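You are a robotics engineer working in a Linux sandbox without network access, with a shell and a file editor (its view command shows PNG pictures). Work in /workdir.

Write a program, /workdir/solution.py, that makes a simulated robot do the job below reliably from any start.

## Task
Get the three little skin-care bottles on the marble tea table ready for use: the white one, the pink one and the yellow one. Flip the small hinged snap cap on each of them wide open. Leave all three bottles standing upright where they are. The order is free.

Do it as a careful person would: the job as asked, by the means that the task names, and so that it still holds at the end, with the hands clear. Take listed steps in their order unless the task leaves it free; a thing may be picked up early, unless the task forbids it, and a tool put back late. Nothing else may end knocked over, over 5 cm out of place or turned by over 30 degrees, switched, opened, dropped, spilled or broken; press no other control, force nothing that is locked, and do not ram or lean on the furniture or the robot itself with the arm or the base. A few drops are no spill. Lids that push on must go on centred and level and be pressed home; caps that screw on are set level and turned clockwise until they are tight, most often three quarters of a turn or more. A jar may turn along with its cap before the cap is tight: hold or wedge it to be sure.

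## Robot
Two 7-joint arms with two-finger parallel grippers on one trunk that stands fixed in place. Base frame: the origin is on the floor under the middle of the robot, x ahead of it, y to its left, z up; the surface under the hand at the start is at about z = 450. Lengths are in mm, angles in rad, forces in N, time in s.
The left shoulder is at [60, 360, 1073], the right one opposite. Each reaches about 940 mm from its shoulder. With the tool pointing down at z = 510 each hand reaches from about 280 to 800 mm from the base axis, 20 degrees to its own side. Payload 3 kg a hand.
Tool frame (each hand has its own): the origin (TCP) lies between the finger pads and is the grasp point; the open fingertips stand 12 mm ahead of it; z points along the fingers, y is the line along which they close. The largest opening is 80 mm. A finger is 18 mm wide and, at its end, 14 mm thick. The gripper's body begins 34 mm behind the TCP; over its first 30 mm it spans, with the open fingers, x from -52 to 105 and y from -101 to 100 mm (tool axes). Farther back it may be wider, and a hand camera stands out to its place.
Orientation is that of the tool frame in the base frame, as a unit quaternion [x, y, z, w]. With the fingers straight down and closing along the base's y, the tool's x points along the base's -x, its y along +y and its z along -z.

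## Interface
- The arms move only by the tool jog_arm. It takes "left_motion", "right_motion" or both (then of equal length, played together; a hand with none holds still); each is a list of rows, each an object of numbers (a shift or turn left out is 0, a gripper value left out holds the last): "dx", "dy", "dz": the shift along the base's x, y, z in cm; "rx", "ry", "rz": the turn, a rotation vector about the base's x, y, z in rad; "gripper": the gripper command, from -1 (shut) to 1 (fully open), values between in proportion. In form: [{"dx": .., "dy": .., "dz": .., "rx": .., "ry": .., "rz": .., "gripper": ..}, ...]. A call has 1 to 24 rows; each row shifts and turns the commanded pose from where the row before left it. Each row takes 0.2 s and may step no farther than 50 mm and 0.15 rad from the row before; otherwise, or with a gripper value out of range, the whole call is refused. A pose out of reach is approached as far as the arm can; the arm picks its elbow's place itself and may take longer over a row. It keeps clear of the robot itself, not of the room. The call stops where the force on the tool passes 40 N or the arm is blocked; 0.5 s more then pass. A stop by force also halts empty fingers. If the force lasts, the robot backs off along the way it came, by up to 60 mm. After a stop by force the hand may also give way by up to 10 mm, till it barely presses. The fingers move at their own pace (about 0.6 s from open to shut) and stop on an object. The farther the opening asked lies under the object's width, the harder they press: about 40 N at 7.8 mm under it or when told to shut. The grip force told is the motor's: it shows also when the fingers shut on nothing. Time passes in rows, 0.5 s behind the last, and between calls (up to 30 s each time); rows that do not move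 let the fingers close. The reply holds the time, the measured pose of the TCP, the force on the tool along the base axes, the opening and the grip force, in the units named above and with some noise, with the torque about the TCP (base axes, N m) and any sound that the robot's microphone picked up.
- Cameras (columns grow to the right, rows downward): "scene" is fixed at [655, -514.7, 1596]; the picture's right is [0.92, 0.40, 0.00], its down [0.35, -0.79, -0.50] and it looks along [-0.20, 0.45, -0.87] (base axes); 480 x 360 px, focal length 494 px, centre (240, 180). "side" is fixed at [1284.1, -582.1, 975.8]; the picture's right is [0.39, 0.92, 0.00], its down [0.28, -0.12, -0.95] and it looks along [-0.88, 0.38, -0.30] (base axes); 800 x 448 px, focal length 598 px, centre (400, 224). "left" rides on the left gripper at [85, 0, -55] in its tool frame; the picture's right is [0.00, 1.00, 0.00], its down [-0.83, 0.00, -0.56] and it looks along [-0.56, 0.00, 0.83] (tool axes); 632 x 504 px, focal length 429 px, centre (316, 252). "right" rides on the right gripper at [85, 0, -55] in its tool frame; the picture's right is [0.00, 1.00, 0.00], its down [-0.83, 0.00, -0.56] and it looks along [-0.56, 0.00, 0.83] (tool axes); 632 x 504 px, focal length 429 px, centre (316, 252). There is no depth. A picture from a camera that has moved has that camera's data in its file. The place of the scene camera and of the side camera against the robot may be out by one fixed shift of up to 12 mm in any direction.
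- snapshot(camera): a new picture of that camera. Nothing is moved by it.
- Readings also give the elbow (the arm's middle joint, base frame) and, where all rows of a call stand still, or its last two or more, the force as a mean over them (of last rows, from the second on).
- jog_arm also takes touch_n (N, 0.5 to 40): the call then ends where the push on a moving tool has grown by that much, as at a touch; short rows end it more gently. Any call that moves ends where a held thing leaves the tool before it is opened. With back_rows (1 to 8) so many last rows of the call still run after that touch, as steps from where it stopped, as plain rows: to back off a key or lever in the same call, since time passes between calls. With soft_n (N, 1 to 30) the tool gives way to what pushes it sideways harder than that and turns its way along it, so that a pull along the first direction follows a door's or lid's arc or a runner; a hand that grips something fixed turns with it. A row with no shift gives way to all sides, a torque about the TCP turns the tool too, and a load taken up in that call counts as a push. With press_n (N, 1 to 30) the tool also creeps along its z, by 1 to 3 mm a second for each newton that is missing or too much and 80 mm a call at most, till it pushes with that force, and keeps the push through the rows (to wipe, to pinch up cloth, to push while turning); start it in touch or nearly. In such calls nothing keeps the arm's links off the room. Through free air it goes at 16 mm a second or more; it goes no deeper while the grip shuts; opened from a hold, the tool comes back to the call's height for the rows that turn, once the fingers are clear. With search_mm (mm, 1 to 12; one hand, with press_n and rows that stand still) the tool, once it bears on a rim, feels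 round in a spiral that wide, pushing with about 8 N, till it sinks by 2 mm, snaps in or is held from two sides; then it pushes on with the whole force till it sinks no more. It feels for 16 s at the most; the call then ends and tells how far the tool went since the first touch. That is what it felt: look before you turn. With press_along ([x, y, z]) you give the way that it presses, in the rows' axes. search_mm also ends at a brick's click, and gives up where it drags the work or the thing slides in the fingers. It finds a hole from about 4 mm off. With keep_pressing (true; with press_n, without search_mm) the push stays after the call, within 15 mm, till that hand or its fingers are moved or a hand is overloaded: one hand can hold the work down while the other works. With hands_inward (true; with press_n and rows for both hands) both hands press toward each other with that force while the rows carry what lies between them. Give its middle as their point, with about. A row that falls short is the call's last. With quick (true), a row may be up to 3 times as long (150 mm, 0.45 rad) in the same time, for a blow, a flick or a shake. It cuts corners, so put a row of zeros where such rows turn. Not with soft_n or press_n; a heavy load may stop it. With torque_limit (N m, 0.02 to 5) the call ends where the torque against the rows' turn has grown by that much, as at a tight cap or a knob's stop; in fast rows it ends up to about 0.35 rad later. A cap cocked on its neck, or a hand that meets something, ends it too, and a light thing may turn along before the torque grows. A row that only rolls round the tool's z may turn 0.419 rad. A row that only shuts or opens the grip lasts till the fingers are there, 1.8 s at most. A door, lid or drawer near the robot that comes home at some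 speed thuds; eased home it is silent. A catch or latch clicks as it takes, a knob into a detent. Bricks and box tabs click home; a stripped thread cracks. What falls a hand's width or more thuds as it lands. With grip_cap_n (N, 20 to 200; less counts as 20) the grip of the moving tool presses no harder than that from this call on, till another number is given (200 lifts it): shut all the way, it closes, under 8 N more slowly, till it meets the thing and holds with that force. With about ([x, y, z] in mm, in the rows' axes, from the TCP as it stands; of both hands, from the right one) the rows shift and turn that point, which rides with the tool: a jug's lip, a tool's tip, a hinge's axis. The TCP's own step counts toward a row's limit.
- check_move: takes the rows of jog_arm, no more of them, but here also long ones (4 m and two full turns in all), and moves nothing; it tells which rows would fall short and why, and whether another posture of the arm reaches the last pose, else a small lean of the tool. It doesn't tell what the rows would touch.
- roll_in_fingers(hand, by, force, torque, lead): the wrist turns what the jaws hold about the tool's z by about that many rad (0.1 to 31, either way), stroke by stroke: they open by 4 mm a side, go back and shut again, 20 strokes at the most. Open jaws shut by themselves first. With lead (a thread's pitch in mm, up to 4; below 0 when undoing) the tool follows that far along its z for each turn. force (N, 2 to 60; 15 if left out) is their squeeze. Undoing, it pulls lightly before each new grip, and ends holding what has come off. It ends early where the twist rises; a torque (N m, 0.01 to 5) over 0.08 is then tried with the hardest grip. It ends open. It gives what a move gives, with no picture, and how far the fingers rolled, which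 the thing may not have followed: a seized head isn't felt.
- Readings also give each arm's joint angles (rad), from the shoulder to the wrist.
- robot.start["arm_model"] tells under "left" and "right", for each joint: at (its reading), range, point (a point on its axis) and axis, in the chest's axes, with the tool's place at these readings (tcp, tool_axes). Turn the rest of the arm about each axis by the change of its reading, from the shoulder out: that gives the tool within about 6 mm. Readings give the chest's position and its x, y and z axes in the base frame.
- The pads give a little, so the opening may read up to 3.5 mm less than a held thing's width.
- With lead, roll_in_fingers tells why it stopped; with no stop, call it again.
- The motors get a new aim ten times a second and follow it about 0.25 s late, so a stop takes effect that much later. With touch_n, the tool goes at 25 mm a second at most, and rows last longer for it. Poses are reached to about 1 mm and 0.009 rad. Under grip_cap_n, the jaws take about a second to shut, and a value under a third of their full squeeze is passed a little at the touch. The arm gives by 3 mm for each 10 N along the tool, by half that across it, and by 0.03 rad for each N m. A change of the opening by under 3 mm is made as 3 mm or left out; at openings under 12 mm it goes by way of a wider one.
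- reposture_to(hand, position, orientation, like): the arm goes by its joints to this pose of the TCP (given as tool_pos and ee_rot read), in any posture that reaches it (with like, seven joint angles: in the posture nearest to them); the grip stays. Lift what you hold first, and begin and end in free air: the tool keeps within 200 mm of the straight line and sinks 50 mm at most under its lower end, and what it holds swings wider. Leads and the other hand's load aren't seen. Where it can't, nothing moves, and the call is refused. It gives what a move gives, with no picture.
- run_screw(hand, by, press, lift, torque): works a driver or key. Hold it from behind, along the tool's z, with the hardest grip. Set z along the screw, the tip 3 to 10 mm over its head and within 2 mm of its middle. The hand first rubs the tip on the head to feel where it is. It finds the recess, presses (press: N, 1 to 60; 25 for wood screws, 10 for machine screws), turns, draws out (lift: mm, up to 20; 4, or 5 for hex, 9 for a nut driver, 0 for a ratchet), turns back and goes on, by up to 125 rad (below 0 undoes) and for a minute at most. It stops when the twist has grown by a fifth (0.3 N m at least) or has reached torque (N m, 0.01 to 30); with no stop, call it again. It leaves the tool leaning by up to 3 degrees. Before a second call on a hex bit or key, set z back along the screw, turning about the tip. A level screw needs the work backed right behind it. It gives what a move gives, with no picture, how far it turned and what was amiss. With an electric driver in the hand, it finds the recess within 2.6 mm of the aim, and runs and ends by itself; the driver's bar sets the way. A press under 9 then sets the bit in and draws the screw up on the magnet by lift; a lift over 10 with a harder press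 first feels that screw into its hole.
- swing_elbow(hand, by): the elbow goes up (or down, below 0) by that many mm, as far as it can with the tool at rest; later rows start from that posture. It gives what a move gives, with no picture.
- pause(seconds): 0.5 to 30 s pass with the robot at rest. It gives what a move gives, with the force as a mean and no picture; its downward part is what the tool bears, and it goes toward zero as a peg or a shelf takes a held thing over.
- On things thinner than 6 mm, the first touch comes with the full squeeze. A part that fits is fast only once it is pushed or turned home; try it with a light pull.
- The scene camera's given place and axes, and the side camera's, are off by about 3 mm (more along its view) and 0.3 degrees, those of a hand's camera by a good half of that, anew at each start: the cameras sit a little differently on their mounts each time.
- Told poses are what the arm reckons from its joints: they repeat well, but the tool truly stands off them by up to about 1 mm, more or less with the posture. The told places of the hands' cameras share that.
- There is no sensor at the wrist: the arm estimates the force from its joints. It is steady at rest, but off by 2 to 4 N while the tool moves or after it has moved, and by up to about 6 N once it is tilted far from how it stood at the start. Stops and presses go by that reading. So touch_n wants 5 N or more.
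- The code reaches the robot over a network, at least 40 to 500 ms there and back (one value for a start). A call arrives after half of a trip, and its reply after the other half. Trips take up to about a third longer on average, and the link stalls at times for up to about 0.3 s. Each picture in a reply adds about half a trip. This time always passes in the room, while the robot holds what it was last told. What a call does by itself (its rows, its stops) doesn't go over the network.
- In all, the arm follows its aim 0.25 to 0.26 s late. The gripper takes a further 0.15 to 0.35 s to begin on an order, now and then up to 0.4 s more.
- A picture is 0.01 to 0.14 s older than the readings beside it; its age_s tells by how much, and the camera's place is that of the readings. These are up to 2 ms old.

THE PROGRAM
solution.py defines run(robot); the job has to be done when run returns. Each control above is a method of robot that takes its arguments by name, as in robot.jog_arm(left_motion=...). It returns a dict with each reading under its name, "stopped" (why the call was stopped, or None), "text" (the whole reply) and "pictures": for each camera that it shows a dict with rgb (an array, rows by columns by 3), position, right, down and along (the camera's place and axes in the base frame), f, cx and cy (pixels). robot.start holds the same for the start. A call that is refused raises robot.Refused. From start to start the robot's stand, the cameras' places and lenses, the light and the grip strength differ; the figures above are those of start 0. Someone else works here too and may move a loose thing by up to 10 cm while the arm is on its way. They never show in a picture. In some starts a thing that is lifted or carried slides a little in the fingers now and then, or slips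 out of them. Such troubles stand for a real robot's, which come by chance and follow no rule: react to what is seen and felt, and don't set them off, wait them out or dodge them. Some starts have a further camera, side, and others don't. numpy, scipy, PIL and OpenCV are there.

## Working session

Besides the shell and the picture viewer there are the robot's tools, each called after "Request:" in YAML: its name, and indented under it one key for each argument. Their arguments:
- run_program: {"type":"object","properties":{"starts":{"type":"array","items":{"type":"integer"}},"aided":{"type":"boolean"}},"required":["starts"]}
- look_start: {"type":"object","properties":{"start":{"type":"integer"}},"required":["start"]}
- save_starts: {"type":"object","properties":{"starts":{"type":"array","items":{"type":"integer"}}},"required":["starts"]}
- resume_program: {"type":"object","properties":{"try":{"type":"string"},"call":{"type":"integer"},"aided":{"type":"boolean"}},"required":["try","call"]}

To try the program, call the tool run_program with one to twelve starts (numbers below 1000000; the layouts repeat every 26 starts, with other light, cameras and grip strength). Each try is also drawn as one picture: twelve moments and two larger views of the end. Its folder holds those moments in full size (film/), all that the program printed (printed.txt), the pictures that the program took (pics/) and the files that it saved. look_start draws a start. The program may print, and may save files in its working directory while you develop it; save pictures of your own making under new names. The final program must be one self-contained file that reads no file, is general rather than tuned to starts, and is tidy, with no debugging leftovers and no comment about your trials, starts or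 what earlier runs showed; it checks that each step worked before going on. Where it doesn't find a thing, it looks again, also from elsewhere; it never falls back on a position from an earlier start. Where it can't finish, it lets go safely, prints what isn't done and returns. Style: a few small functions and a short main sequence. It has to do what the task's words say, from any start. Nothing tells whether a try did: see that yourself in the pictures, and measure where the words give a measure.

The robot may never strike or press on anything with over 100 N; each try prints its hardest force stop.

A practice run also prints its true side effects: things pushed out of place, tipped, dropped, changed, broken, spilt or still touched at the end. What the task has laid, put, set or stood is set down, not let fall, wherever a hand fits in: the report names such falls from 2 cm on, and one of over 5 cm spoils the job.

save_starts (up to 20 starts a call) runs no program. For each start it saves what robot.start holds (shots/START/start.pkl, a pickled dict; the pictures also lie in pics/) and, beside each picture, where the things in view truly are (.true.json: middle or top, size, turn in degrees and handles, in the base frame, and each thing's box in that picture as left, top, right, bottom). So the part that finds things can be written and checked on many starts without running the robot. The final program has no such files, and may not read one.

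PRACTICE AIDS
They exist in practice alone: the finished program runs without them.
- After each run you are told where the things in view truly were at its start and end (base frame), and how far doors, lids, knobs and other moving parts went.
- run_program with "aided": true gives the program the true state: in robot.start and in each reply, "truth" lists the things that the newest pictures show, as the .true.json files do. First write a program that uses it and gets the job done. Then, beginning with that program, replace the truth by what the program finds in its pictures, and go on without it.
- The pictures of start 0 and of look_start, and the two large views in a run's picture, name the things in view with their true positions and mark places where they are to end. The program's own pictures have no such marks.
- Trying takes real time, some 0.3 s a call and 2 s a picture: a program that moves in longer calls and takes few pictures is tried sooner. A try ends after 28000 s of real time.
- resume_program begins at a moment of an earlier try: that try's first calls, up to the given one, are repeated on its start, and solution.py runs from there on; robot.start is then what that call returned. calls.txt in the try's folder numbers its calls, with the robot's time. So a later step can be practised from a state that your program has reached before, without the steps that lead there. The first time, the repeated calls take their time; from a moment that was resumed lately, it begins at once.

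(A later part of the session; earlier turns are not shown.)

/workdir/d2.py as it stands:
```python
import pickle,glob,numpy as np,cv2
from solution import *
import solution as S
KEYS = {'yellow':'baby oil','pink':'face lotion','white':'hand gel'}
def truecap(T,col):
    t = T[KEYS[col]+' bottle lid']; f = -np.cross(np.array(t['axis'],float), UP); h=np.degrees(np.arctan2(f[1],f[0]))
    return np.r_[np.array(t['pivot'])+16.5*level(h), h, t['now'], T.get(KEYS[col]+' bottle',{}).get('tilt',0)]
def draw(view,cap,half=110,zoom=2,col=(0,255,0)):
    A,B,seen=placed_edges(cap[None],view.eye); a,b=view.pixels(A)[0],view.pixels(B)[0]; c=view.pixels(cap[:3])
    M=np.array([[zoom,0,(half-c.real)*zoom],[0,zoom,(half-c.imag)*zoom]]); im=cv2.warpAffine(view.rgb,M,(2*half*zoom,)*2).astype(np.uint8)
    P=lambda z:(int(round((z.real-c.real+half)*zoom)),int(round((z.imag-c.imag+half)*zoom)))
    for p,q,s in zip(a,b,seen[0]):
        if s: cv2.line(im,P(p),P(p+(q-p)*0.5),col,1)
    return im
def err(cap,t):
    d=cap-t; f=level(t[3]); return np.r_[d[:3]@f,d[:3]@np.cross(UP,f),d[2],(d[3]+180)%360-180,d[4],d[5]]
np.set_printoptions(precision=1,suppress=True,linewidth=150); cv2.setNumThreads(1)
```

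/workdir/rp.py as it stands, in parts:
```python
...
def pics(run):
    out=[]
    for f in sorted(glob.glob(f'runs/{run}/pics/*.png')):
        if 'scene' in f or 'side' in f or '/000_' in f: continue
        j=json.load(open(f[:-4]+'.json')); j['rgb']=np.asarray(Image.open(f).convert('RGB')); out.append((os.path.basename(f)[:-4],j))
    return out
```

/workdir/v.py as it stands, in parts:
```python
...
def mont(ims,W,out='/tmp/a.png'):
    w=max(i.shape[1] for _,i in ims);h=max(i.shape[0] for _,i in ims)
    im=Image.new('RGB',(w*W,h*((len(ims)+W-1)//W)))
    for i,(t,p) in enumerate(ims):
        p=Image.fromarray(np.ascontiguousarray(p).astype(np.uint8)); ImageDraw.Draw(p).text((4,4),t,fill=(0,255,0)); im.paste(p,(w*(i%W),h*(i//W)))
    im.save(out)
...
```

```bash
cd /workdir && cat main.py
```

```text
"""Flip open the snap caps of the white, the pink and the yellow bottle.

The hand cameras find a cap by fitting a wire model of it to the edges in their pictures. One hand
then opens it in three strokes, with a look after each: it pinches the lid and pries it off its
catch while pressing the bottle onto the table, lifts the tab with a fingertip, and pushes the lid
over with shut fingers.

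Units are mm, degrees and N. A pose is a place and a matrix of tool axes. A cap is an array of the
middle of its collar's top (x, y, z), its tab's heading, its lid's angle and its bottle's tilt.
"""
from contextlib import contextmanager
from itertools import product

import cv2
import numpy as np
from numpy.linalg import norm
from scipy.spatial.transform import Rotation

COLOURS = ('white', 'pink', 'yellow')
UP = np.array([0.0, 0.0, 1.0])
RANDOM = np.random.default_rng(0)

# The cap, in its own axes: x points to the tab.
HEADING, LID, TILT = 3, 4, 5
CAP_RADIUS, LID_HEIGHT, COLLAR_HEIGHT = 15.8, 10.0, 18.5
TAB_TIP, TAB_HALF_WIDTH, TAB_UNDERSIDE = 20.6, 6.4, 6.1
HINGE, HINGE_AXIS = np.array([-16.5, 0.0, 0.0]), np.array([0.0, -1.0, 0.0])
AJAR, UPRIGHT, WIDE_OPEN, END_STOP = 10, 55, 138, 150

# Heights: the table, about that of the lids on it, and one that clears all that stands there.
TABLE_Z = 450
LID_Z, TRAVEL_Z = TABLE_Z + 145, TABLE_Z + 430

# The hand camera in tool axes, and where it sees the open fingers.
CAMERA_AT, CAMERA_ALONG = np.array([85.0, 0.0, -55.0]), np.array([-0.56, 0.0, 0.83])
FINGERS_IN_PICTURE = np.s_[370:, :160], np.s_[370:, -160:]

# Places for a hand, as bearing (inward from straight ahead) and distance from its shoulder.
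LOOKOUTS, PARKED = ((35, 460), (10, 540), (50, 380), (10, 380), (50, 560)), (-25, 420)
BEST_REACH, FULL_REACH = 600, 790

# Lean and roll of the hand, in order of preference.
SLANTS = ((15, 0), (15, 8), (15, 16), (15, 24), (10, 24), (4, 28))

# One pry after another: the force on the bottle, and how much deeper the lid is taken.
PRIES = ((16, 0), (20, 2), (13, -2), (22, 0))
PRY_ANGLE, TILT_LIMIT = 27, 7

# Paths of the working fingertip, ahead of the hinge and above it.
LIFT_PATH = ((46, 4), (33.5, 4), (30.5, 12), (25.5, 21), (18.5, 29), (9, 35))
PUSH_PATH = ((30, 17), (23, 17), (16, 24), (8, 29), (0, 30), (-7.8, 29), (-14.5, 25.1),
             (-19.8, 19.8), (-22.4, 16.9), (-24, 14.4))
LIFT_OPENING, FINGER_THICKNESS, FINGERTIP_AHEAD = 52, 14, 12


class Trouble(Exception):
    """A step did not work out."""


# ---------------------------------------------------------------- geometry

def turn(axis, degrees):
    return Rotation.from_rotvec(np.multiply.outer(degrees, axis), degrees=True).as_matrix()


def level(degrees):
    """The level unit vector with this heading."""
    return turn(UP, degrees)[..., 0]


def fingers_down(x_axis):
    return np.stack([x_axis, np.cross(x_axis, UP), -UP], 1)


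def shifted(pose, by):
    return pose[0] + by, pose[1]


def between(a, b):
    """The shift and the rotation vector (rad) from one pose to another."""
    return b[0] - a[0], Rotation.from_matrix(b[1] @ a[1].T).as_rotvec()


# ---------------------------------------------------------------- seeing

def prism_edges(corners, low, high):
    """Short pieces of an upright prism's edges: both ends, and the normals of both faces."""
    following = np.roll(corners, -1, 0)
    sides = np.cross(following - corners, UP) / norm(following - corners, axis=1)[:, None]
    low, high, edges = low * UP, high * UP, []
    for a, b, side, before in zip(corners, following, sides, np.roll(sides, 1, 0)):
        for start, end, other in ((a + high, b + high, UP), (a + low, b + low, -UP),
                                  (a + low, a + high, before)):
            points = np.linspace(start, end, int(norm(end - start) / 4) + 2)
            edges += [(p, q, side, other) for p, q in zip(points, points[1:])]
    return np.array(edges)


def cap_model():
    """The edges of the lid with its tab, less those where the two join, and of the collar."""
    ring = CAP_RADIUS * level(np.arange(28) * 360 / 28)
    root, half = np.sqrt(CAP_RADIUS ** 2 - TAB_HALF_WIDTH ** 2), TAB_HALF_WIDTH
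    tab = np.array([[root, -half, 0], [TAB_TIP, -half, 0], [TAB_TIP, half, 0], [root, half, 0]])
    lid = np.r_[prism_edges(ring, 0, LID_HEIGHT), prism_edges(tab, TAB_UNDERSIDE, LID_HEIGHT)]
    x, y, z = lid[:, :2].mean(1).T
    joint = (abs(x - CAP_RADIUS) < 2) & (abs(y) < half - 0.5) & (z > TAB_UNDERSIDE - 1)
    return lid[~joint], prism_edges(ring, -COLLAR_HEIGHT, 0)


def stacked_pairs(edges):
    """Index pairs of level edges that lie straight over each other, each also with itself."""
    ends = edges[:, :2, :2].reshape(-1, 4)
    lies_level = edges[:, 0, 2] == edges[:, 1, 2]
    stacked = (norm(ends[:, None] - ends, axis=2) < 0.1) & lies_level
    return np.nonzero(stacked | np.eye(len(edges), dtype=bool))


CAP_MODEL = cap_model()
STACKED = stacked_pairs(np.concatenate(CAP_MODEL))


def behind_lid(points, eye):
    """Which of these points the lid hides from the eye; all in the lid's own axes."""
    hidden = False
    for z in (0.5, LID_HEIGHT / 2, LID_HEIGHT):
        share = (z - points[..., 2:]) / (eye[..., 2:] - points[..., 2:] + 1e-9)
        crossing = (points + share * (eye - points))[..., :2]
        hidden = hidden | (share[..., 0] > 1e-3) & (norm(crossing, axis=-1) < CAP_RADIUS - 0.4)
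    return hidden


def placed_edges(caps, eye):
    """For each of these caps: both ends of all its edges, and whether the eye sees them."""
    heading = turn(UP, caps[:, HEADING])
    hinge = (caps[:, :3] + heading @ HINGE)[:, None]
    collar_axes = heading @ turn(HINGE_AXIS, caps[:, TILT])
    lid_axes = collar_axes @ turn(HINGE_AXIS, caps[:, LID])
    parts = []
    for edges, axes in zip(CAP_MODEL, (lid_axes, collar_axes)):
        start, end, *normals = edges.swapaxes(0, 1)
        own_eye = ((eye - hinge) @ axes)[:, 0] + HINGE
        one, other = (own_eye @ normal.T > (start * normal).sum(1) for normal in normals)
        sharp = (normals[0] * normals[1]).sum(1) < 0.5
        a, b = ((point - HINGE) @ axes.swapaxes(1, 2) + hinge for point in (start, end))
        hidden = behind_lid(*((point - hinge) @ lid_axes + HINGE for point in ((a + b) / 2, eye)))
        parts.append((a, b, np.where(sharp, one | other, one != other) & ~hidden))
    return [np.concatenate(part, 1) for part in zip(*parts)]


def edge_field(rgb):
    """Edge strength against the local contrast, as a vector at twice the gradient's angle."""
    shade = cv2.GaussianBlur(np.log(rgb + 20), (0, 0), 1)
    slope = cv2.Sobel(shade, -1, 1, 0) + 1j * cv2.Sobel(shade, -1, 0, 1)
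    energy = (abs(slope) ** 2).sum(2)
    contrast = np.sqrt(energy * cv2.GaussianBlur(energy, (0, 0), 3))
    field = (slope ** 2).sum(2) / (contrast + 4 * np.median(energy[energy > 0]))
    return np.dstack([field.real, field.imag]).astype(np.float32)


def sample(image, pixels):
    return cv2.remap(image, np.float32(pixels.real), np.float32(pixels.imag), cv2.INTER_LINEAR)


def crowding(a, b, seen, blur):
    """For each edge from pixel a to pixel b, how many of the cap's edges fall on the same line."""
    one, other = STACKED
    gap = (((a + b)[:, other] - (a + b)[:, one]) / 2 * np.exp(-1j * np.angle(b - a))[:, one]).imag
    overlap = seen[:, other] * np.exp(-(gap / (2 + blur)) ** 2)
    return np.add.reduceat(overlap, np.unique(one, return_index=True)[1], axis=1).clip(1)


class View:
    """A picture with its camera. Pixels are complex numbers: column + 1j * row."""

    def __init__(self, picture):
        self.rgb = np.asarray(picture['rgb'], np.float32)
        self.eye = np.array(picture['position'], float)
        f, cx, cy = picture['f'], picture['cx'] - 0.5, picture['cy'] - 0.5
        axes = np.array([picture['right'], picture['down'], picture['along']], float)
        self.projection = np.array([[f, 0, cx], [0, f, cy], [0, 0, 1]]) @ axes
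        self.edges = edge_field(self.rgb)

    def pixels(self, points):
        p = (points - self.eye) @ self.projection.T
        return (p[..., 0] + 1j * p[..., 1]) / np.maximum(p[..., 2], 1)

    def match(self, caps, blur):
        """How well the picture shows the edges of each of these caps; about 1 for a clear one."""
        starts, ends, seen = placed_edges(caps, self.eye)
        a, b = self.pixels(starts), self.pixels(ends)
        field = cv2.GaussianBlur(self.edges, (0, 0), blur) * np.hypot(1, blur / 1.5)
        shown = sample(field, (a + b) / 2) @ [1, -1j]
        support = -(shown * np.exp(2j * np.angle(b - a))).real
        return np.average(support, axis=1, weights=seen * abs(b - a) / crowding(a, b, seen, blur) + 1e-9)


def fit(views, caps, spread, blurs):
    """Breed the best of these guesses, from coarse to fine; gives the best match and its cap."""
    for step, blur in enumerate(blurs):
        caps[:, LID] = caps[:, LID].clip(0, END_STOP)
        matches = np.mean([view.match(caps, blur) for view in views], 0)
        caps = caps[np.argsort(-matches)]
        _, best_by_heading = np.unique(caps[:, HEADING] % 360 // 30, return_index=True)
        parents = np.r_[caps[:10], caps[best_by_heading]]
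        broods = parents + RANDOM.normal(size=(18, *parents.shape)) * spread * 0.8 ** step
        broods[:3] = parents
        broods[1, :, HEADING] = RANDOM.uniform(0, 360, len(parents))
        broods[2, :, LID] = RANDOM.uniform(0, END_STOP, len(parents))
        caps = np.concatenate(broods)
    return matches.max(), caps[0]


def fit_near(view, cap, tilt_spread=0):
    """Fit a cap in a close view, near where it last was."""
    guesses = cap + RANDOM.normal(size=(3000, 6)) * [2.5, 2.5, 3, 4, 0, 2.5 * tilt_spread]
    guesses[:, LID] = RANDOM.uniform(-15, END_STOP + 5, 3000)
    guesses[::3, HEADING] = RANDOM.uniform(0, 360, 1000)
    spread = [1.3, 1.3, 1.3, 6, 5, tilt_spread]
    return fit([view], guesses, spread, (5, 4, 3, 2, 2, 1.5, 1.5, 1, 1, 1, 1, 1))


def bottle_tilt(view, cap):
    """How far the bottle has tilted about its lid's hinge; 0 if standing fits the view as well."""
    standing, _ = fit_near(view, cap)
    tilted, cap = fit_near(view, cap, tilt_spread=3.5)
    return cap[TILT] if tilted > standing else 0


def pale_discs(view):
    """Middles of the clearest cap-sized pale discs, taken to be at the height of the lids."""
    x, y = np.meshgrid(*(view.eye[:2, None] + np.arange(-560, 560, 0.8)))
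    plane = np.dstack([x, y, np.full_like(x, LID_Z)])
    balanced = view.rgb / np.median(view.rgb, (0, 1)) * 128
    for finger in FINGERS_IN_PICTURE:
        balanced[finger] = 0
    top = sample(balanced, view.pixels(plane))
    offsets = 0.8 * (np.arange(-24, 25) + 1j * np.arange(-24, 25)[:, None])
    ring = np.exp(-(abs(offsets) - CAP_RADIUS) ** 2 / 1.5)
    ring = ring / ring.sum() * np.exp(2j * np.angle(offsets))
    field = edge_field(top)
    score = cv2.filter2D(field[..., 0], -1, ring.real) + cv2.filter2D(field[..., 1], -1, ring.imag)
    pale = (top.min(2) > 0.76 * top.max(2)) & (top.max(2) > 100)
    score *= cv2.blur(np.float32(pale), (21, 21)) > 0.9
    peaks = (score > 0.35) & (score == cv2.dilate(score, np.ones((25, 25))))
    return plane[peaks][np.argsort(-score[peaks])[:6]]


def bottle_colour(view, cap):
    """The colour of the bottle under this cap, judged against the cap; None unless that is white."""
    ring = level(np.arange(0, 360, 15))
    top = cap[:3] + 9 * ring[None] + UP * LID_HEIGHT * (cap[LID] < UPRIGHT)
    body = cap[:3] + 17 * ring - np.multiply.outer([[40], [55], [70], [85]], UP)
    top, body = (np.log(sample(view.rgb, view.pixels(points)) + 5) for points in (top, body))
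    white = np.median(top, (0, 1))
    red, green, blue = white - np.log(np.median(view.rgb, (0, 1)) + 5)
    if green < 0 or red - green > 0.06:
        return None
    red, green, blue = (body - white).T
    if np.mean((green - blue > 0.35) & (abs(red - green - 0.15) < 0.2)) > 0.2:
        return 'yellow'
    if np.mean((abs(green - blue) < 0.15) & (abs(red - green - 0.38) < 0.2)) > 0.2:
        return 'pink'
    if np.mean((abs(green - blue) < 0.15) & (abs(red - green) < 0.15)) > 0.8:
        return 'white'
    return None


def spot_caps(views, colour):
    """The caps on bottles of this colour anywhere in these views, the clearest first."""
    found, count = [], 1500
    for middle in pale_discs(views[0]):
        ray = (middle - views[0].eye) / (middle - views[0].eye)[2]
        face = RANDOM.choice([LID_HEIGHT, 0, -COLLAR_HEIGHT], (count, 1), p=[0.5, 0.3, 0.2])
        places = RANDOM.normal(middle, 0.7, (count, 3)) + ray * RANDOM.uniform(-25, 25, (count, 1))
        angles = RANDOM.uniform([0, -END_STOP, 0], [360, END_STOP, 0], (count, 3))
        guesses = np.c_[places - face * UP, angles]
        match, cap = fit(views, guesses, [1.2, 1.2, 1.2, 12, 6, 0], (2, 1.5, 1.5, 1, 1, 1, 1, 1))
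        if match > 0.48 and bottle_colour(views[0], cap) == colour:
            found.append((match, cap))
    return [cap for _, cap in sorted(found, key=lambda pair: -pair[0])]


# ---------------------------------------------------------------- moving

def row(shift=(0, 0, 0), rotation=(0, 0, 0), opening=None):
    values = map(float, [*np.divide(shift, 10), *rotation])
    grip = {} if opening is None else {'gripper': opening / 40 - 1}
    return dict(zip(('dx', 'dy', 'dz', 'rx', 'ry', 'rz'), values), **grip)


class Arm:
    """One arm, with its measured pose and the pose that it was last aimed at."""

    def __init__(self, robot, name):
        self.robot, self.name, self.motion = robot, name, f'{name}_motion'
        self.inward = 1 if name == 'right' else -1
        start = robot.start
        self.shoulder = np.add(start['chest position'], start['arm_model'][name]['point'][0])
        self.parked = False
        self.note(start)

    def call(self, control, **arguments):
        try:
            return getattr(self.robot, control)(**arguments)
        except self.robot.Refused as refusal:
            raise Trouble(refusal) from None

    def note(self, reply, aim=None):
        """Take in a reply. Without an aim, or after a stop, later moves go on from the reading."""
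        axes = Rotation.from_quat(reply[f'{self.name}_ee_rot']).as_matrix()
        self.pose = np.array(reply[f'{self.name}_tool_pos'], float), axes
        self.width = float(reply[f'{self.name}_grip_width'])
        self.aim = self.pose if aim is None or reply.get('stopped') else aim
        if reply.get('stopped'):
            raise Trouble(reply['stopped'])

    def jog(self, rows, aim=None, **options):
        for i in range(0, len(rows), 24):
            self.note(self.call('jog_arm', **{self.motion: rows[i:i + 24]}, **options), aim)

    def follow(self, poses, step=45, opening=None, **options):
        rows = []
        for a, b in zip([self.aim, *poses], poses):
            shift, rotation = between(a, b)
            count = int(max(norm(shift) / step, norm(rotation) / 0.14)) + 1
            rows += [row(shift / count, rotation / count, opening)] * count
        self.jog(rows, poses[-1], **options)

    def move(self, pose, **options):
        """Go to a pose in free air, making up for any miss."""
        for allowed in (1.8, 1.8, 4):
            self.follow([pose], **options)
            shift, rotation = between(self.pose, pose)
            if norm(shift) < allowed and norm(rotation) < allowed / 90:
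                return
            self.aim = self.pose
        raise Trouble('the arm fell short')

    def press(self, force, rows, **options):
        self.jog(rows, press_n=force, press_along=[0, 0, -1], **options)

    def grip(self, opening):
        self.jog([row(opening=opening), row()], self.aim)

    def look(self):
        return View(self.call('snapshot', camera=self.name)['pictures'][self.name])

    def outward(self, place):
        return (place[:3] - self.shoulder) * [1, 1, 0]

    def reaches(self, poses):
        """Whether the arm gets to these poses with some reach to spare."""
        outward = self.outward(poses[0][0])
        poses = [shifted(pose, 8 * outward / norm(outward)) for pose in poses]
        rows = [row(*between(a, b)) for a, b in zip([self.aim, *poses], poses)]
        return 'short' not in self.call('check_move', **{self.motion: rows})['text']

    def travel(self, place):
        """Rise clear of the table, then go over a place with the camera on the shoulder's side."""
        self.parked = False
        self.follow([shifted(self.aim, UP * max(TRAVEL_Z - 50 - self.aim[0][2], 0))])
        x, y, _ = self.outward(place)
        bearing = np.arctan2(y, x)
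        axes = fingers_down(-level(np.degrees(bearing)))
        self.note(self.call(
            'reposture_to', hand=self.name, position=[float(place[0]), float(place[1]), TRAVEL_Z],
            orientation=Rotation.from_matrix(axes).as_quat().tolist(),
            like=[float(self.inward * bearing), 0.4, 0, 2.1, 0, 0.6, 0]))
        if self.width < 75:
            self.grip(80)

    def stand_at(self, bearing, distance):
        self.travel(self.shoulder + distance * level(self.inward * bearing))

    def park(self):
        if not self.parked:
            self.stand_at(*PARKED)
            self.parked = True


# ---------------------------------------------------------------- opening a cap

class Plan:
    """Hand poses at a cap. The fingers close from tab to hinge, and the hand leans over the tab."""

    def __init__(self, arm, cap, lean, roll):
        self.cap, self.front = cap, level(cap[HEADING])
        self.hinge = cap[:3] + HINGE[0] * self.front
        self.axis = np.cross(self.front, UP)
        side = np.sign(self.axis @ arm.outward(cap))
        slant = turn(self.axis, -lean) @ turn(self.front, -side * roll)
        self.axes = slant @ fingers_down(-side * self.axis)
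        self.across = slant @ self.front
        self.pinch = self.fingertip(19.5, 8, 0, 3)
        swing = turn(self.axis, PRY_ANGLE)
        self.pried = self.hinge + swing @ (self.pinch[0] - self.hinge), swing @ self.axes
        self.hover = shifted(self.pinch, 55 * UP)
        self.lift = [self.fingertip(*point, LIFT_OPENING / 2) for point in LIFT_PATH]
        self.push = [self.fingertip(*point, -FINGER_THICKNESS) for point in PUSH_PATH]

    def fingertip(self, ahead, up, across, along=FINGERTIP_AHEAD):
        """The pose that brings a point, across and along from the TCP, to a place by the hinge."""
        place = self.hinge + ahead * self.front + up * UP
        return place - across * self.across - along * self.axes[:, 2], self.axes

    def to_hinge(self, arm):
        """From the TCP to the hinge, while the arm holds the lid."""
        return arm.pose[1] @ self.axes.T @ (self.hinge - self.pinch[0])


def plan_within_reach(arm, cap, needed_poses):
    for slant in SLANTS:
        plan = Plan(arm, cap, *slant)
        if arm.reaches(needed_poses(plan)):
            return plan
    raise Trouble('the cap is out of reach')


def pry_plan(arm, cap):
    return plan_within_reach(arm, cap, lambda plan: [plan.hover, plan.pinch, plan.pried])


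def look_closely(arm, cap, higher=0):
    """Look at a standing bottle's cap along its hinge, till two looks agree on place and heading."""
    for _ in range(4):
        arm.move(shifted(pry_plan(arm, cap).hover, higher * UP), opening=80)
        last = cap
        match, cap = fit_near(arm.look(), last)
        if match < 0.55:
            break
        if norm(cap[:3] - last[:3]) < 6 and level(cap[HEADING]) @ level(last[HEADING]) > 0.98:
            return cap
    raise Trouble('the cap is not where it was')


def turn_lid(arm, plan, force):
    """Turn the pinched lid about its hinge, unless the pads slide down or the bottle tilts along."""
    arm.press(force, [row()] * 8, keep_pressing=True)
    lowest = (arm.pose[0] + plan.to_hinge(arm))[2] - 8
    for stage in range(3):
        arm.press(force, [row(rotation=np.radians(plan.axis))] * (PRY_ANGLE // 3),
                  about=plan.to_hinge(arm).tolist(), keep_pressing=True)
        if (arm.pose[0] + plan.to_hinge(arm))[2] < lowest:
            break
        if stage == 1 and bottle_tilt(arm.look(), plan.cap) > TILT_LIMIT:
            break
    arm.press(3, [row()] * 6)


def stand_upright(arm, plan):
    """If the held bottle is tilted, ease its foot off the table and swing it back."""
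    tilt = bottle_tilt(arm.look(), plan.cap)
    if tilt > TILT_LIMIT:
        rise = 2 + (plan.hinge[2] - TABLE_Z) * (1 - np.cos(np.radians(tilt)))
        swing = [row(rotation=np.radians(-tilt / 8 * plan.axis))] * 8
        arm.jog([row(rise * UP), *swing], about=plan.to_hinge(arm).tolist())


def pry(arm, cap, force, deeper):
    """Pinch the lid between tab and hinge and lever it off its catch."""
    plan = pry_plan(arm, np.r_[cap[:3] - deeper * UP, cap[3:]])
    arm.move(plan.hover, opening=60)
    arm.move(plan.pinch, step=12, touch_n=12)
    try:
        arm.grip(0)
        if abs(arm.width - CAP_RADIUS - TAB_TIP) > 4:
            raise Trouble('the fingers missed the lid')
        turn_lid(arm, plan, force)
        stand_upright(arm, plan)
    finally:
        arm.grip(60)
    arm.move(shifted(arm.aim, 40 * UP))


def stroke(arm, cap, path_of, opening):
    """Come down before the lid, run a fingertip along a path, and leave forward and upward."""
    plan = plan_within_reach(arm, cap, lambda plan: [shifted(path_of(plan)[0], 50 * UP), *path_of(plan)])
    first, *path = path_of(plan)
    arm.move(shifted(first, 50 * UP), opening=opening)
    arm.move(first, step=12, touch_n=12)
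    arm.follow(path, step=4)
    arm.follow([shifted(path[-1], 7 * plan.front + up * UP) for up in (10, 45)], step=10)


def open_cap(arm, cap, pries):
    """Look, and make the stroke that the lid's angle calls for, till the lid is wide open."""
    for _ in range(8):
        cap = look_closely(arm, cap)
        print(f'  the lid stands at {cap[LID]:.0f} degrees')
        if cap[LID] >= WIDE_OPEN:
            return True
        if cap[LID] >= UPRIGHT:
            stroke(arm, cap, lambda plan: plan.push, 0)
        elif cap[LID] >= AJAR:
            stroke(arm, cap, lambda plan: plan.lift, LIFT_OPENING)
        elif pries:
            pry(arm, cap, *pries.pop(0))
        else:
            break
    return False


# ---------------------------------------------------------------- the job

@contextmanager
def attempt():
    """Report a step that does not work out, and go on with the next."""
    try:
        yield
    except Trouble as trouble:
        print(f'  {trouble}')


def make_room(arms, working):
    for arm in arms:
        if arm is not working:
            arm.park()


def sightings(arms, colour):
    """Look from one place after another; gives likely caps, each with an arm to go there."""
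    for lookout, scout in product(LOOKOUTS, arms):
        caps = []
        with attempt():
            make_room(arms, scout)
            scout.stand_at(*lookout)
            caps = spot_caps([scout.look()], colour)
        for cap in caps[:2]:
            within_reach = [arm for arm in arms if norm(arm.outward(cap)) < FULL_REACH]
            for arm in sorted(within_reach, key=lambda a: abs(norm(a.outward(cap)) - BEST_REACH)):
                yield arm, cap


def inspect(arm, cap, colour):
    """Look at a likely cap from two sides and then from nearer, to be sure of it."""
    place, views = np.r_[cap[:2], LID_Z], []
    arm.travel(place)
    for axes in turn(UP, (35, -35)) @ arm.aim[1]:
        arm.move((place - axes @ (CAMERA_AT + 275 * CAMERA_ALONG), axes))
        views.append(arm.look())
    for cap in spot_caps(views, colour):
        if norm(cap[:3] - place) < 70:
            return look_closely(arm, cap, higher=60)
    raise Trouble('no such bottle stands here')


def open_bottle(arms, colour):
    pries = list(PRIES)
    for arm, cap in sightings(arms, colour):
        print(f'{colour} bottle: {arm.name} hand to {cap[:2].round()}')
        with attempt():
            make_room(arms, arm)
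            return open_cap(arm, inspect(arm, cap, colour), pries)
    return False


def run(robot):
    arms = [Arm(robot, 'right'), Arm(robot, 'left')]
    not_done = [colour for colour in COLOURS if not open_bottle(arms, colour)]
    for arm in arms:
        with attempt():
            arm.park()
    for colour in not_done:
        print(f'Not done: the cap of the {colour} bottle was not seen wide open.')
    if not not_done:
        print('All three caps are wide open.')
```

```bash
cd /workdir && ls; ls runs | tail -20; cat runs/020_start11/printed.txt | head -100
```

```text
aided1.py
aided2.py
aided3.py
aided4.py
aided5.py
aided6.py
common1.py
d2.py
data.py
dev1.py
kin.py
lib0.py
lib1.py
m.py
main.py
mont.py
motion.py
pics
rp.py
runs
shots
sim2d.py
sol_v1.py
sol_v2.py
sol_v3.py
solution.py
start0
summ.py
t1.py
t10.py
t11.py
t12.py
t13.py
t14.py
t2.py
t3.py
t4.py
t5.py
t6.py
t7.py
t8.py
t9.py
truthlib.py
v.py
vision.py
016_start9
017_start100
017_start101
017_start102
018_start103
018_start104
018_start105
018_start106
018_start107
018_start108
019_start106
019_start109
019_start110
019_start111
019_start112
019_start113
019_start114
019_start115
020_start101
020_start11
white bottle: right hand to [ 702. -139.]
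   at [715.0, -139.0, 589.0, 54.0, 0.0, 0.0]
  the lid stands at 0 degrees
   tilt 0
   tilt 0.6
   at [716.0, -138.0, 588.0, 54.0, 27.0, 0.0]
  INJECTED
white bottle: right hand to [ 720. -135.]
   at [716.0, -138.0, 588.0, 55.0, 28.0, 0.0]
  the lid stands at 28 degrees
   at [717.0, -138.0, 587.0, 54.0, 65.0, 0.0]
  INJECTED
white bottle: left hand to [ 252. -205.]
  no such bottle stands here
white bottle: right hand to [ 252. -205.]
  the arm fell short
white bottle: left hand to [ 250. -389.]
  it found no way there; nothing moved
white bottle: right hand to [ 250. -389.]
  it found no way there; nothing moved
white bottle: right hand to [ 740. -134.]
   at [717.0, -138.0, 587.0, 53.0, 65.0, 0.0]
  the lid stands at 65 degrees
   at [716.0, -137.0, 589.0, 55.0, 150.0, 0.0]
  INJECTED
white bottle: right hand to [660. -15.]
  no such bottle stands here
white bottle: left hand to [660. -15.]
  no such bottle stands here
white bottle: right hand to [ 721. -143.]
  the cap is not where it was
pink bottle: left hand to [428. -32.]
   at [430.0, -28.0, 591.0, 180.0, 0.0, 0.0]
  the lid stands at 0 degrees
   tilt 0
   tilt 0.2
   at [430.0, -30.0, 590.0, 179.0, 28.0, 0.0]
  INJECTED
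pink bottle: right hand to [428. -32.]
   at [429.0, -32.0, 588.0, 181.0, 28.0, 0.0]
  the lid stands at 28 degrees
   at [429.0, -32.0, 588.0, 181.0, 66.0, 0.0]
  INJECTED
pink bottle: left hand to [433. -43.]
   at [430.0, -30.0, 590.0, 180.0, 66.0, 0.0]
  the lid stands at 66 degrees
   at [429.0, -29.0, 591.0, 179.0, 147.0, 0.0]
  INJECTED
pink bottle: right hand to [433. -43.]
   at [429.0, -32.0, 588.0, 180.0, 146.0, 0.0]
  the lid stands at 146 degrees
yellow bottle: right hand to [448. 169.]
   at [449.0, 168.0, 578.0, 180.0, 0.0, 0.0]
  the lid stands at 0 degrees
  stopped in row 7 (right hand): the force on the tool passed its limit at 40 N (the readings are from after the stop); the commanded pose is now the measured one
yellow bottle: left hand to [448. 169.]
   at [442.0, 170.0, 581.0, 181.0, 0.0, 0.0]
  the lid stands at 0 degrees
   tilt 16.6
   tilt 18.2
   at [443.0, 175.0, 581.0, 181.0, 1.0, 0.0]
  the lid stands at 1 degrees
   tilt 0.7
   tilt 0
   at [443.0, 175.0, 580.0, 181.0, 49.0, 0.0]
  INJECTED
yellow bottle: right hand to [447. 164.]
   at [442.0, 173.0, 577.0, 180.0, 50.0, 0.0]
  the lid stands at 50 degrees
   at [442.0, 173.0, 578.0, 181.0, 64.0, 0.0]
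  INJECTED
yellow bottle: left hand to [447. 164.]
   at [443.0, 174.0, 579.0, 181.0, 65.0, 0.0]
  the lid stands at 65 degrees
   at [443.0, 176.0, 581.0, 179.0, 149.0, 0.0]
  INJECTED
yellow bottle: right hand to [442. 174.]
   at [442.0, 172.0, 579.0, 181.0, 147.0, 0.0]
  the lid stands at 147 degrees
Not done: the cap of the white bottle was not seen wide open.
```

```bash
cd /workdir && cat rp.py v.py t10.py dev1.py; ls runs/020_start11/pics | head -80; grep -n snapshot runs/020_start11/calls.txt | head -60
```

```text
from d2 import *; from v import mont; import json,os
from PIL import Image
def pics(run):
    out=[]
    for f in sorted(glob.glob(f'runs/{run}/pics/*.png')):
        if 'scene' in f or 'side' in f or '/000_' in f: continue
        j=json.load(open(f[:-4]+'.json')); j['rgb']=np.asarray(Image.open(f).convert('RGB')); out.append((os.path.basename(f)[:-4],j))
    return out
import sys,pickle,numpy as np
from PIL import Image,ImageDraw
def mont(ims,W,out='/tmp/a.png'):
    w=max(i.shape[1] for _,i in ims);h=max(i.shape[0] for _,i in ims)
    im=Image.new('RGB',(w*W,h*((len(ims)+W-1)//W)))
    for i,(t,p) in enumerate(ims):
        p=Image.fromarray(np.ascontiguousarray(p).astype(np.uint8)); ImageDraw.Draw(p).text((4,4),t,fill=(0,255,0)); im.paste(p,(w*(i%W),h*(i//W)))
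    im.save(out)
if __name__=='__main__':
    crop=eval(sys.argv[1]); W=int(sys.argv[2]); ims=[]
    for spec in sys.argv[3:]:
        run,tag=spec.split(':')
        for e in pickle.load(open(f'runs/{run}/log.pkl','rb')):
            if tag in e[0]: ims.append((run+' '+e[0],np.asarray(e[2]['rgb'])[crop]))
    mont(ims,W)
from rp import *; from t7 import spot_all
import sys
ims=[]
for spec in sys.argv[1:]:
    run,*idx=spec.split(':'); P=pics(run); vs=[View(P[int(i)][1]) for i in idx]
    print(spec); res=spot_all(vs)
    for m,col,c in res: print('  ',round(m,2),col,c)
    for i,v in zip(idx,vs):
        im=v.rgb.copy()
        for m,col,c in res:
            p=v.pixels(c[:3]); cv2.circle(im,(int(p.real),int(p.imag)),35,(0,255,0),1)
        ims.append((run+' '+P[int(i)][0],im))
mont(ims,3)

# ---- dev: faults
PRIES = ((5, 0),) + PRIES
_bt=bottle_tilt
def bottle_tilt(view,cap):
    t=_bt(view,cap); print('   tilt',round(t,1)); return t
_lc=look_closely; SEEN=set()
def look_closely(arm,cap,higher=0):
    c=_lc(arm,cap,higher)
    key=(round(c[0]/150),round(c[1]/100) if c[0]<600 else 0,int(np.digitize(c[LID],(AJAR,UPRIGHT,WIDE_OPEN))))
    if not higher: print('   at',c.round().tolist())
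    if not higher and key[2] and key not in SEEN:
        SEEN.add(key); raise Trouble('INJECTED')
    return c
000_left.json
000_left.png
000_right.json
000_right.png
000_scene.json
000_scene.png
000_side.json
000_side.png
005_right.json
005_right.png
011_right.json
011_right.png
014_right.json
014_right.png
018_right.json
018_right.png
021_right.json
021_right.png
032_right.json
032_right.png
036_right.json
036_right.png
043_right.json
043_right.png
050_left.json
050_left.png
057_right.json
057_right.png
062_right.json
062_right.png
065_right.json
065_right.png
069_right.json
069_right.png
072_right.json
072_right.png
082_right.json
082_right.png
088_left.json
088_left.png
094_right.json
094_right.png
100_left.json
100_left.png
105_left.json
105_left.png
107_left.json
107_left.png
128_right.json
128_right.png
133_right.json
133_right.png
135_right.json
135_right.png
139_right.json
139_right.png
142_right.json
142_right.png
152_right.json
152_right.png
157_left.json
157_left.png
164_right.json
164_right.png
166_right.json
166_right.png
173_left.json
173_left.png
175_left.json
175_left.png
181_right.json
181_right.png
187_left.json
187_left.png
194_right.json
194_right.png
196_right.json
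196_right.png
199_right.json
199_right.png
5:5 5.2 s snapshot
9:9 15.5 s snapshot
11:11 19.1 s snapshot
14:14 28.5 s snapshot
17:17 31.4 s snapshot
25:25 47.0 s snapshot
28:28 54.5 s snapshot
34:34 62.6 s snapshot
39:39 72.6 s snapshot
44:44 84.9 s snapshot
48:48 95.2 s snapshot
50:50 98.0 s snapshot
53:53 108.7 s snapshot
56:56 111.7 s snapshot
64:64 125.1 s snapshot
69:69 134.2 s snapshot
74:74 146.1 s snapshot
79:79 160.2 s snapshot
83:83 170.6 s snapshot
85:85 173.5 s snapshot
101:101 211.6 s snapshot
105:105 223.7 s snapshot
107:107 226.7 s snapshot
110:110 238.7 s snapshot
113:113 241.9 s snapshot
122:122 256.5 s snapshot
127:127 265.7 s snapshot
133:133 279.9 s snapshot
135:135 282.7 s snapshot
141:141 303.5 s snapshot
143:143 306.4 s snapshot
148:148 322.8 s snapshot
153:153 337.0 s snapshot
159:159 351.8 s snapshot
161:161 354.7 s snapshot
164:164 366.0 s snapshot
167:167 370.8 s snapshot
170:170 375.6 s snapshot
173:173 380.1 s snapshot
176:176 385.2 s snapshot
182:182 398.6 s snapshot
184:184 401.6 s snapshot
187:187 412.4 s snapshot
190:190 415.3 s snapshot
198:198 430.5 s snapshot
201:201 437.6 s snapshot
206:206 445.1 s snapshot
212:212 457.1 s snapshot
214:214 460.7 s snapshot
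217:217 474.2 s snapshot
220:220 477.2 s snapshot
228:228 491.5 s snapshot
233:233 502.2 s snapshot
237:237 511.7 s snapshot
239:239 514.5 s snapshot
242:242 526.0 s snapshot
245:245 529.0 s snapshot
253:253 544.0 s snapshot
259:259 556.0 s snapshot
261:261 558.8 s snapshot
```

```bash
cd /workdir && cat > t15.py <<'E'
from rp import *
P=pics('020_start11')
ims=[(n,j['rgb']) for n,j in P if 150<=int(n[:3])<=215]
print([n for n,_ in ims])
mont(ims,4)
E
python t15.py
```

```text
['152_right', '157_left', '164_right', '166_right', '173_left', '175_left', '181_right', '187_left', '194_right', '196_right', '199_right', '203_right', '206_right', '209_right', '212_right']
```

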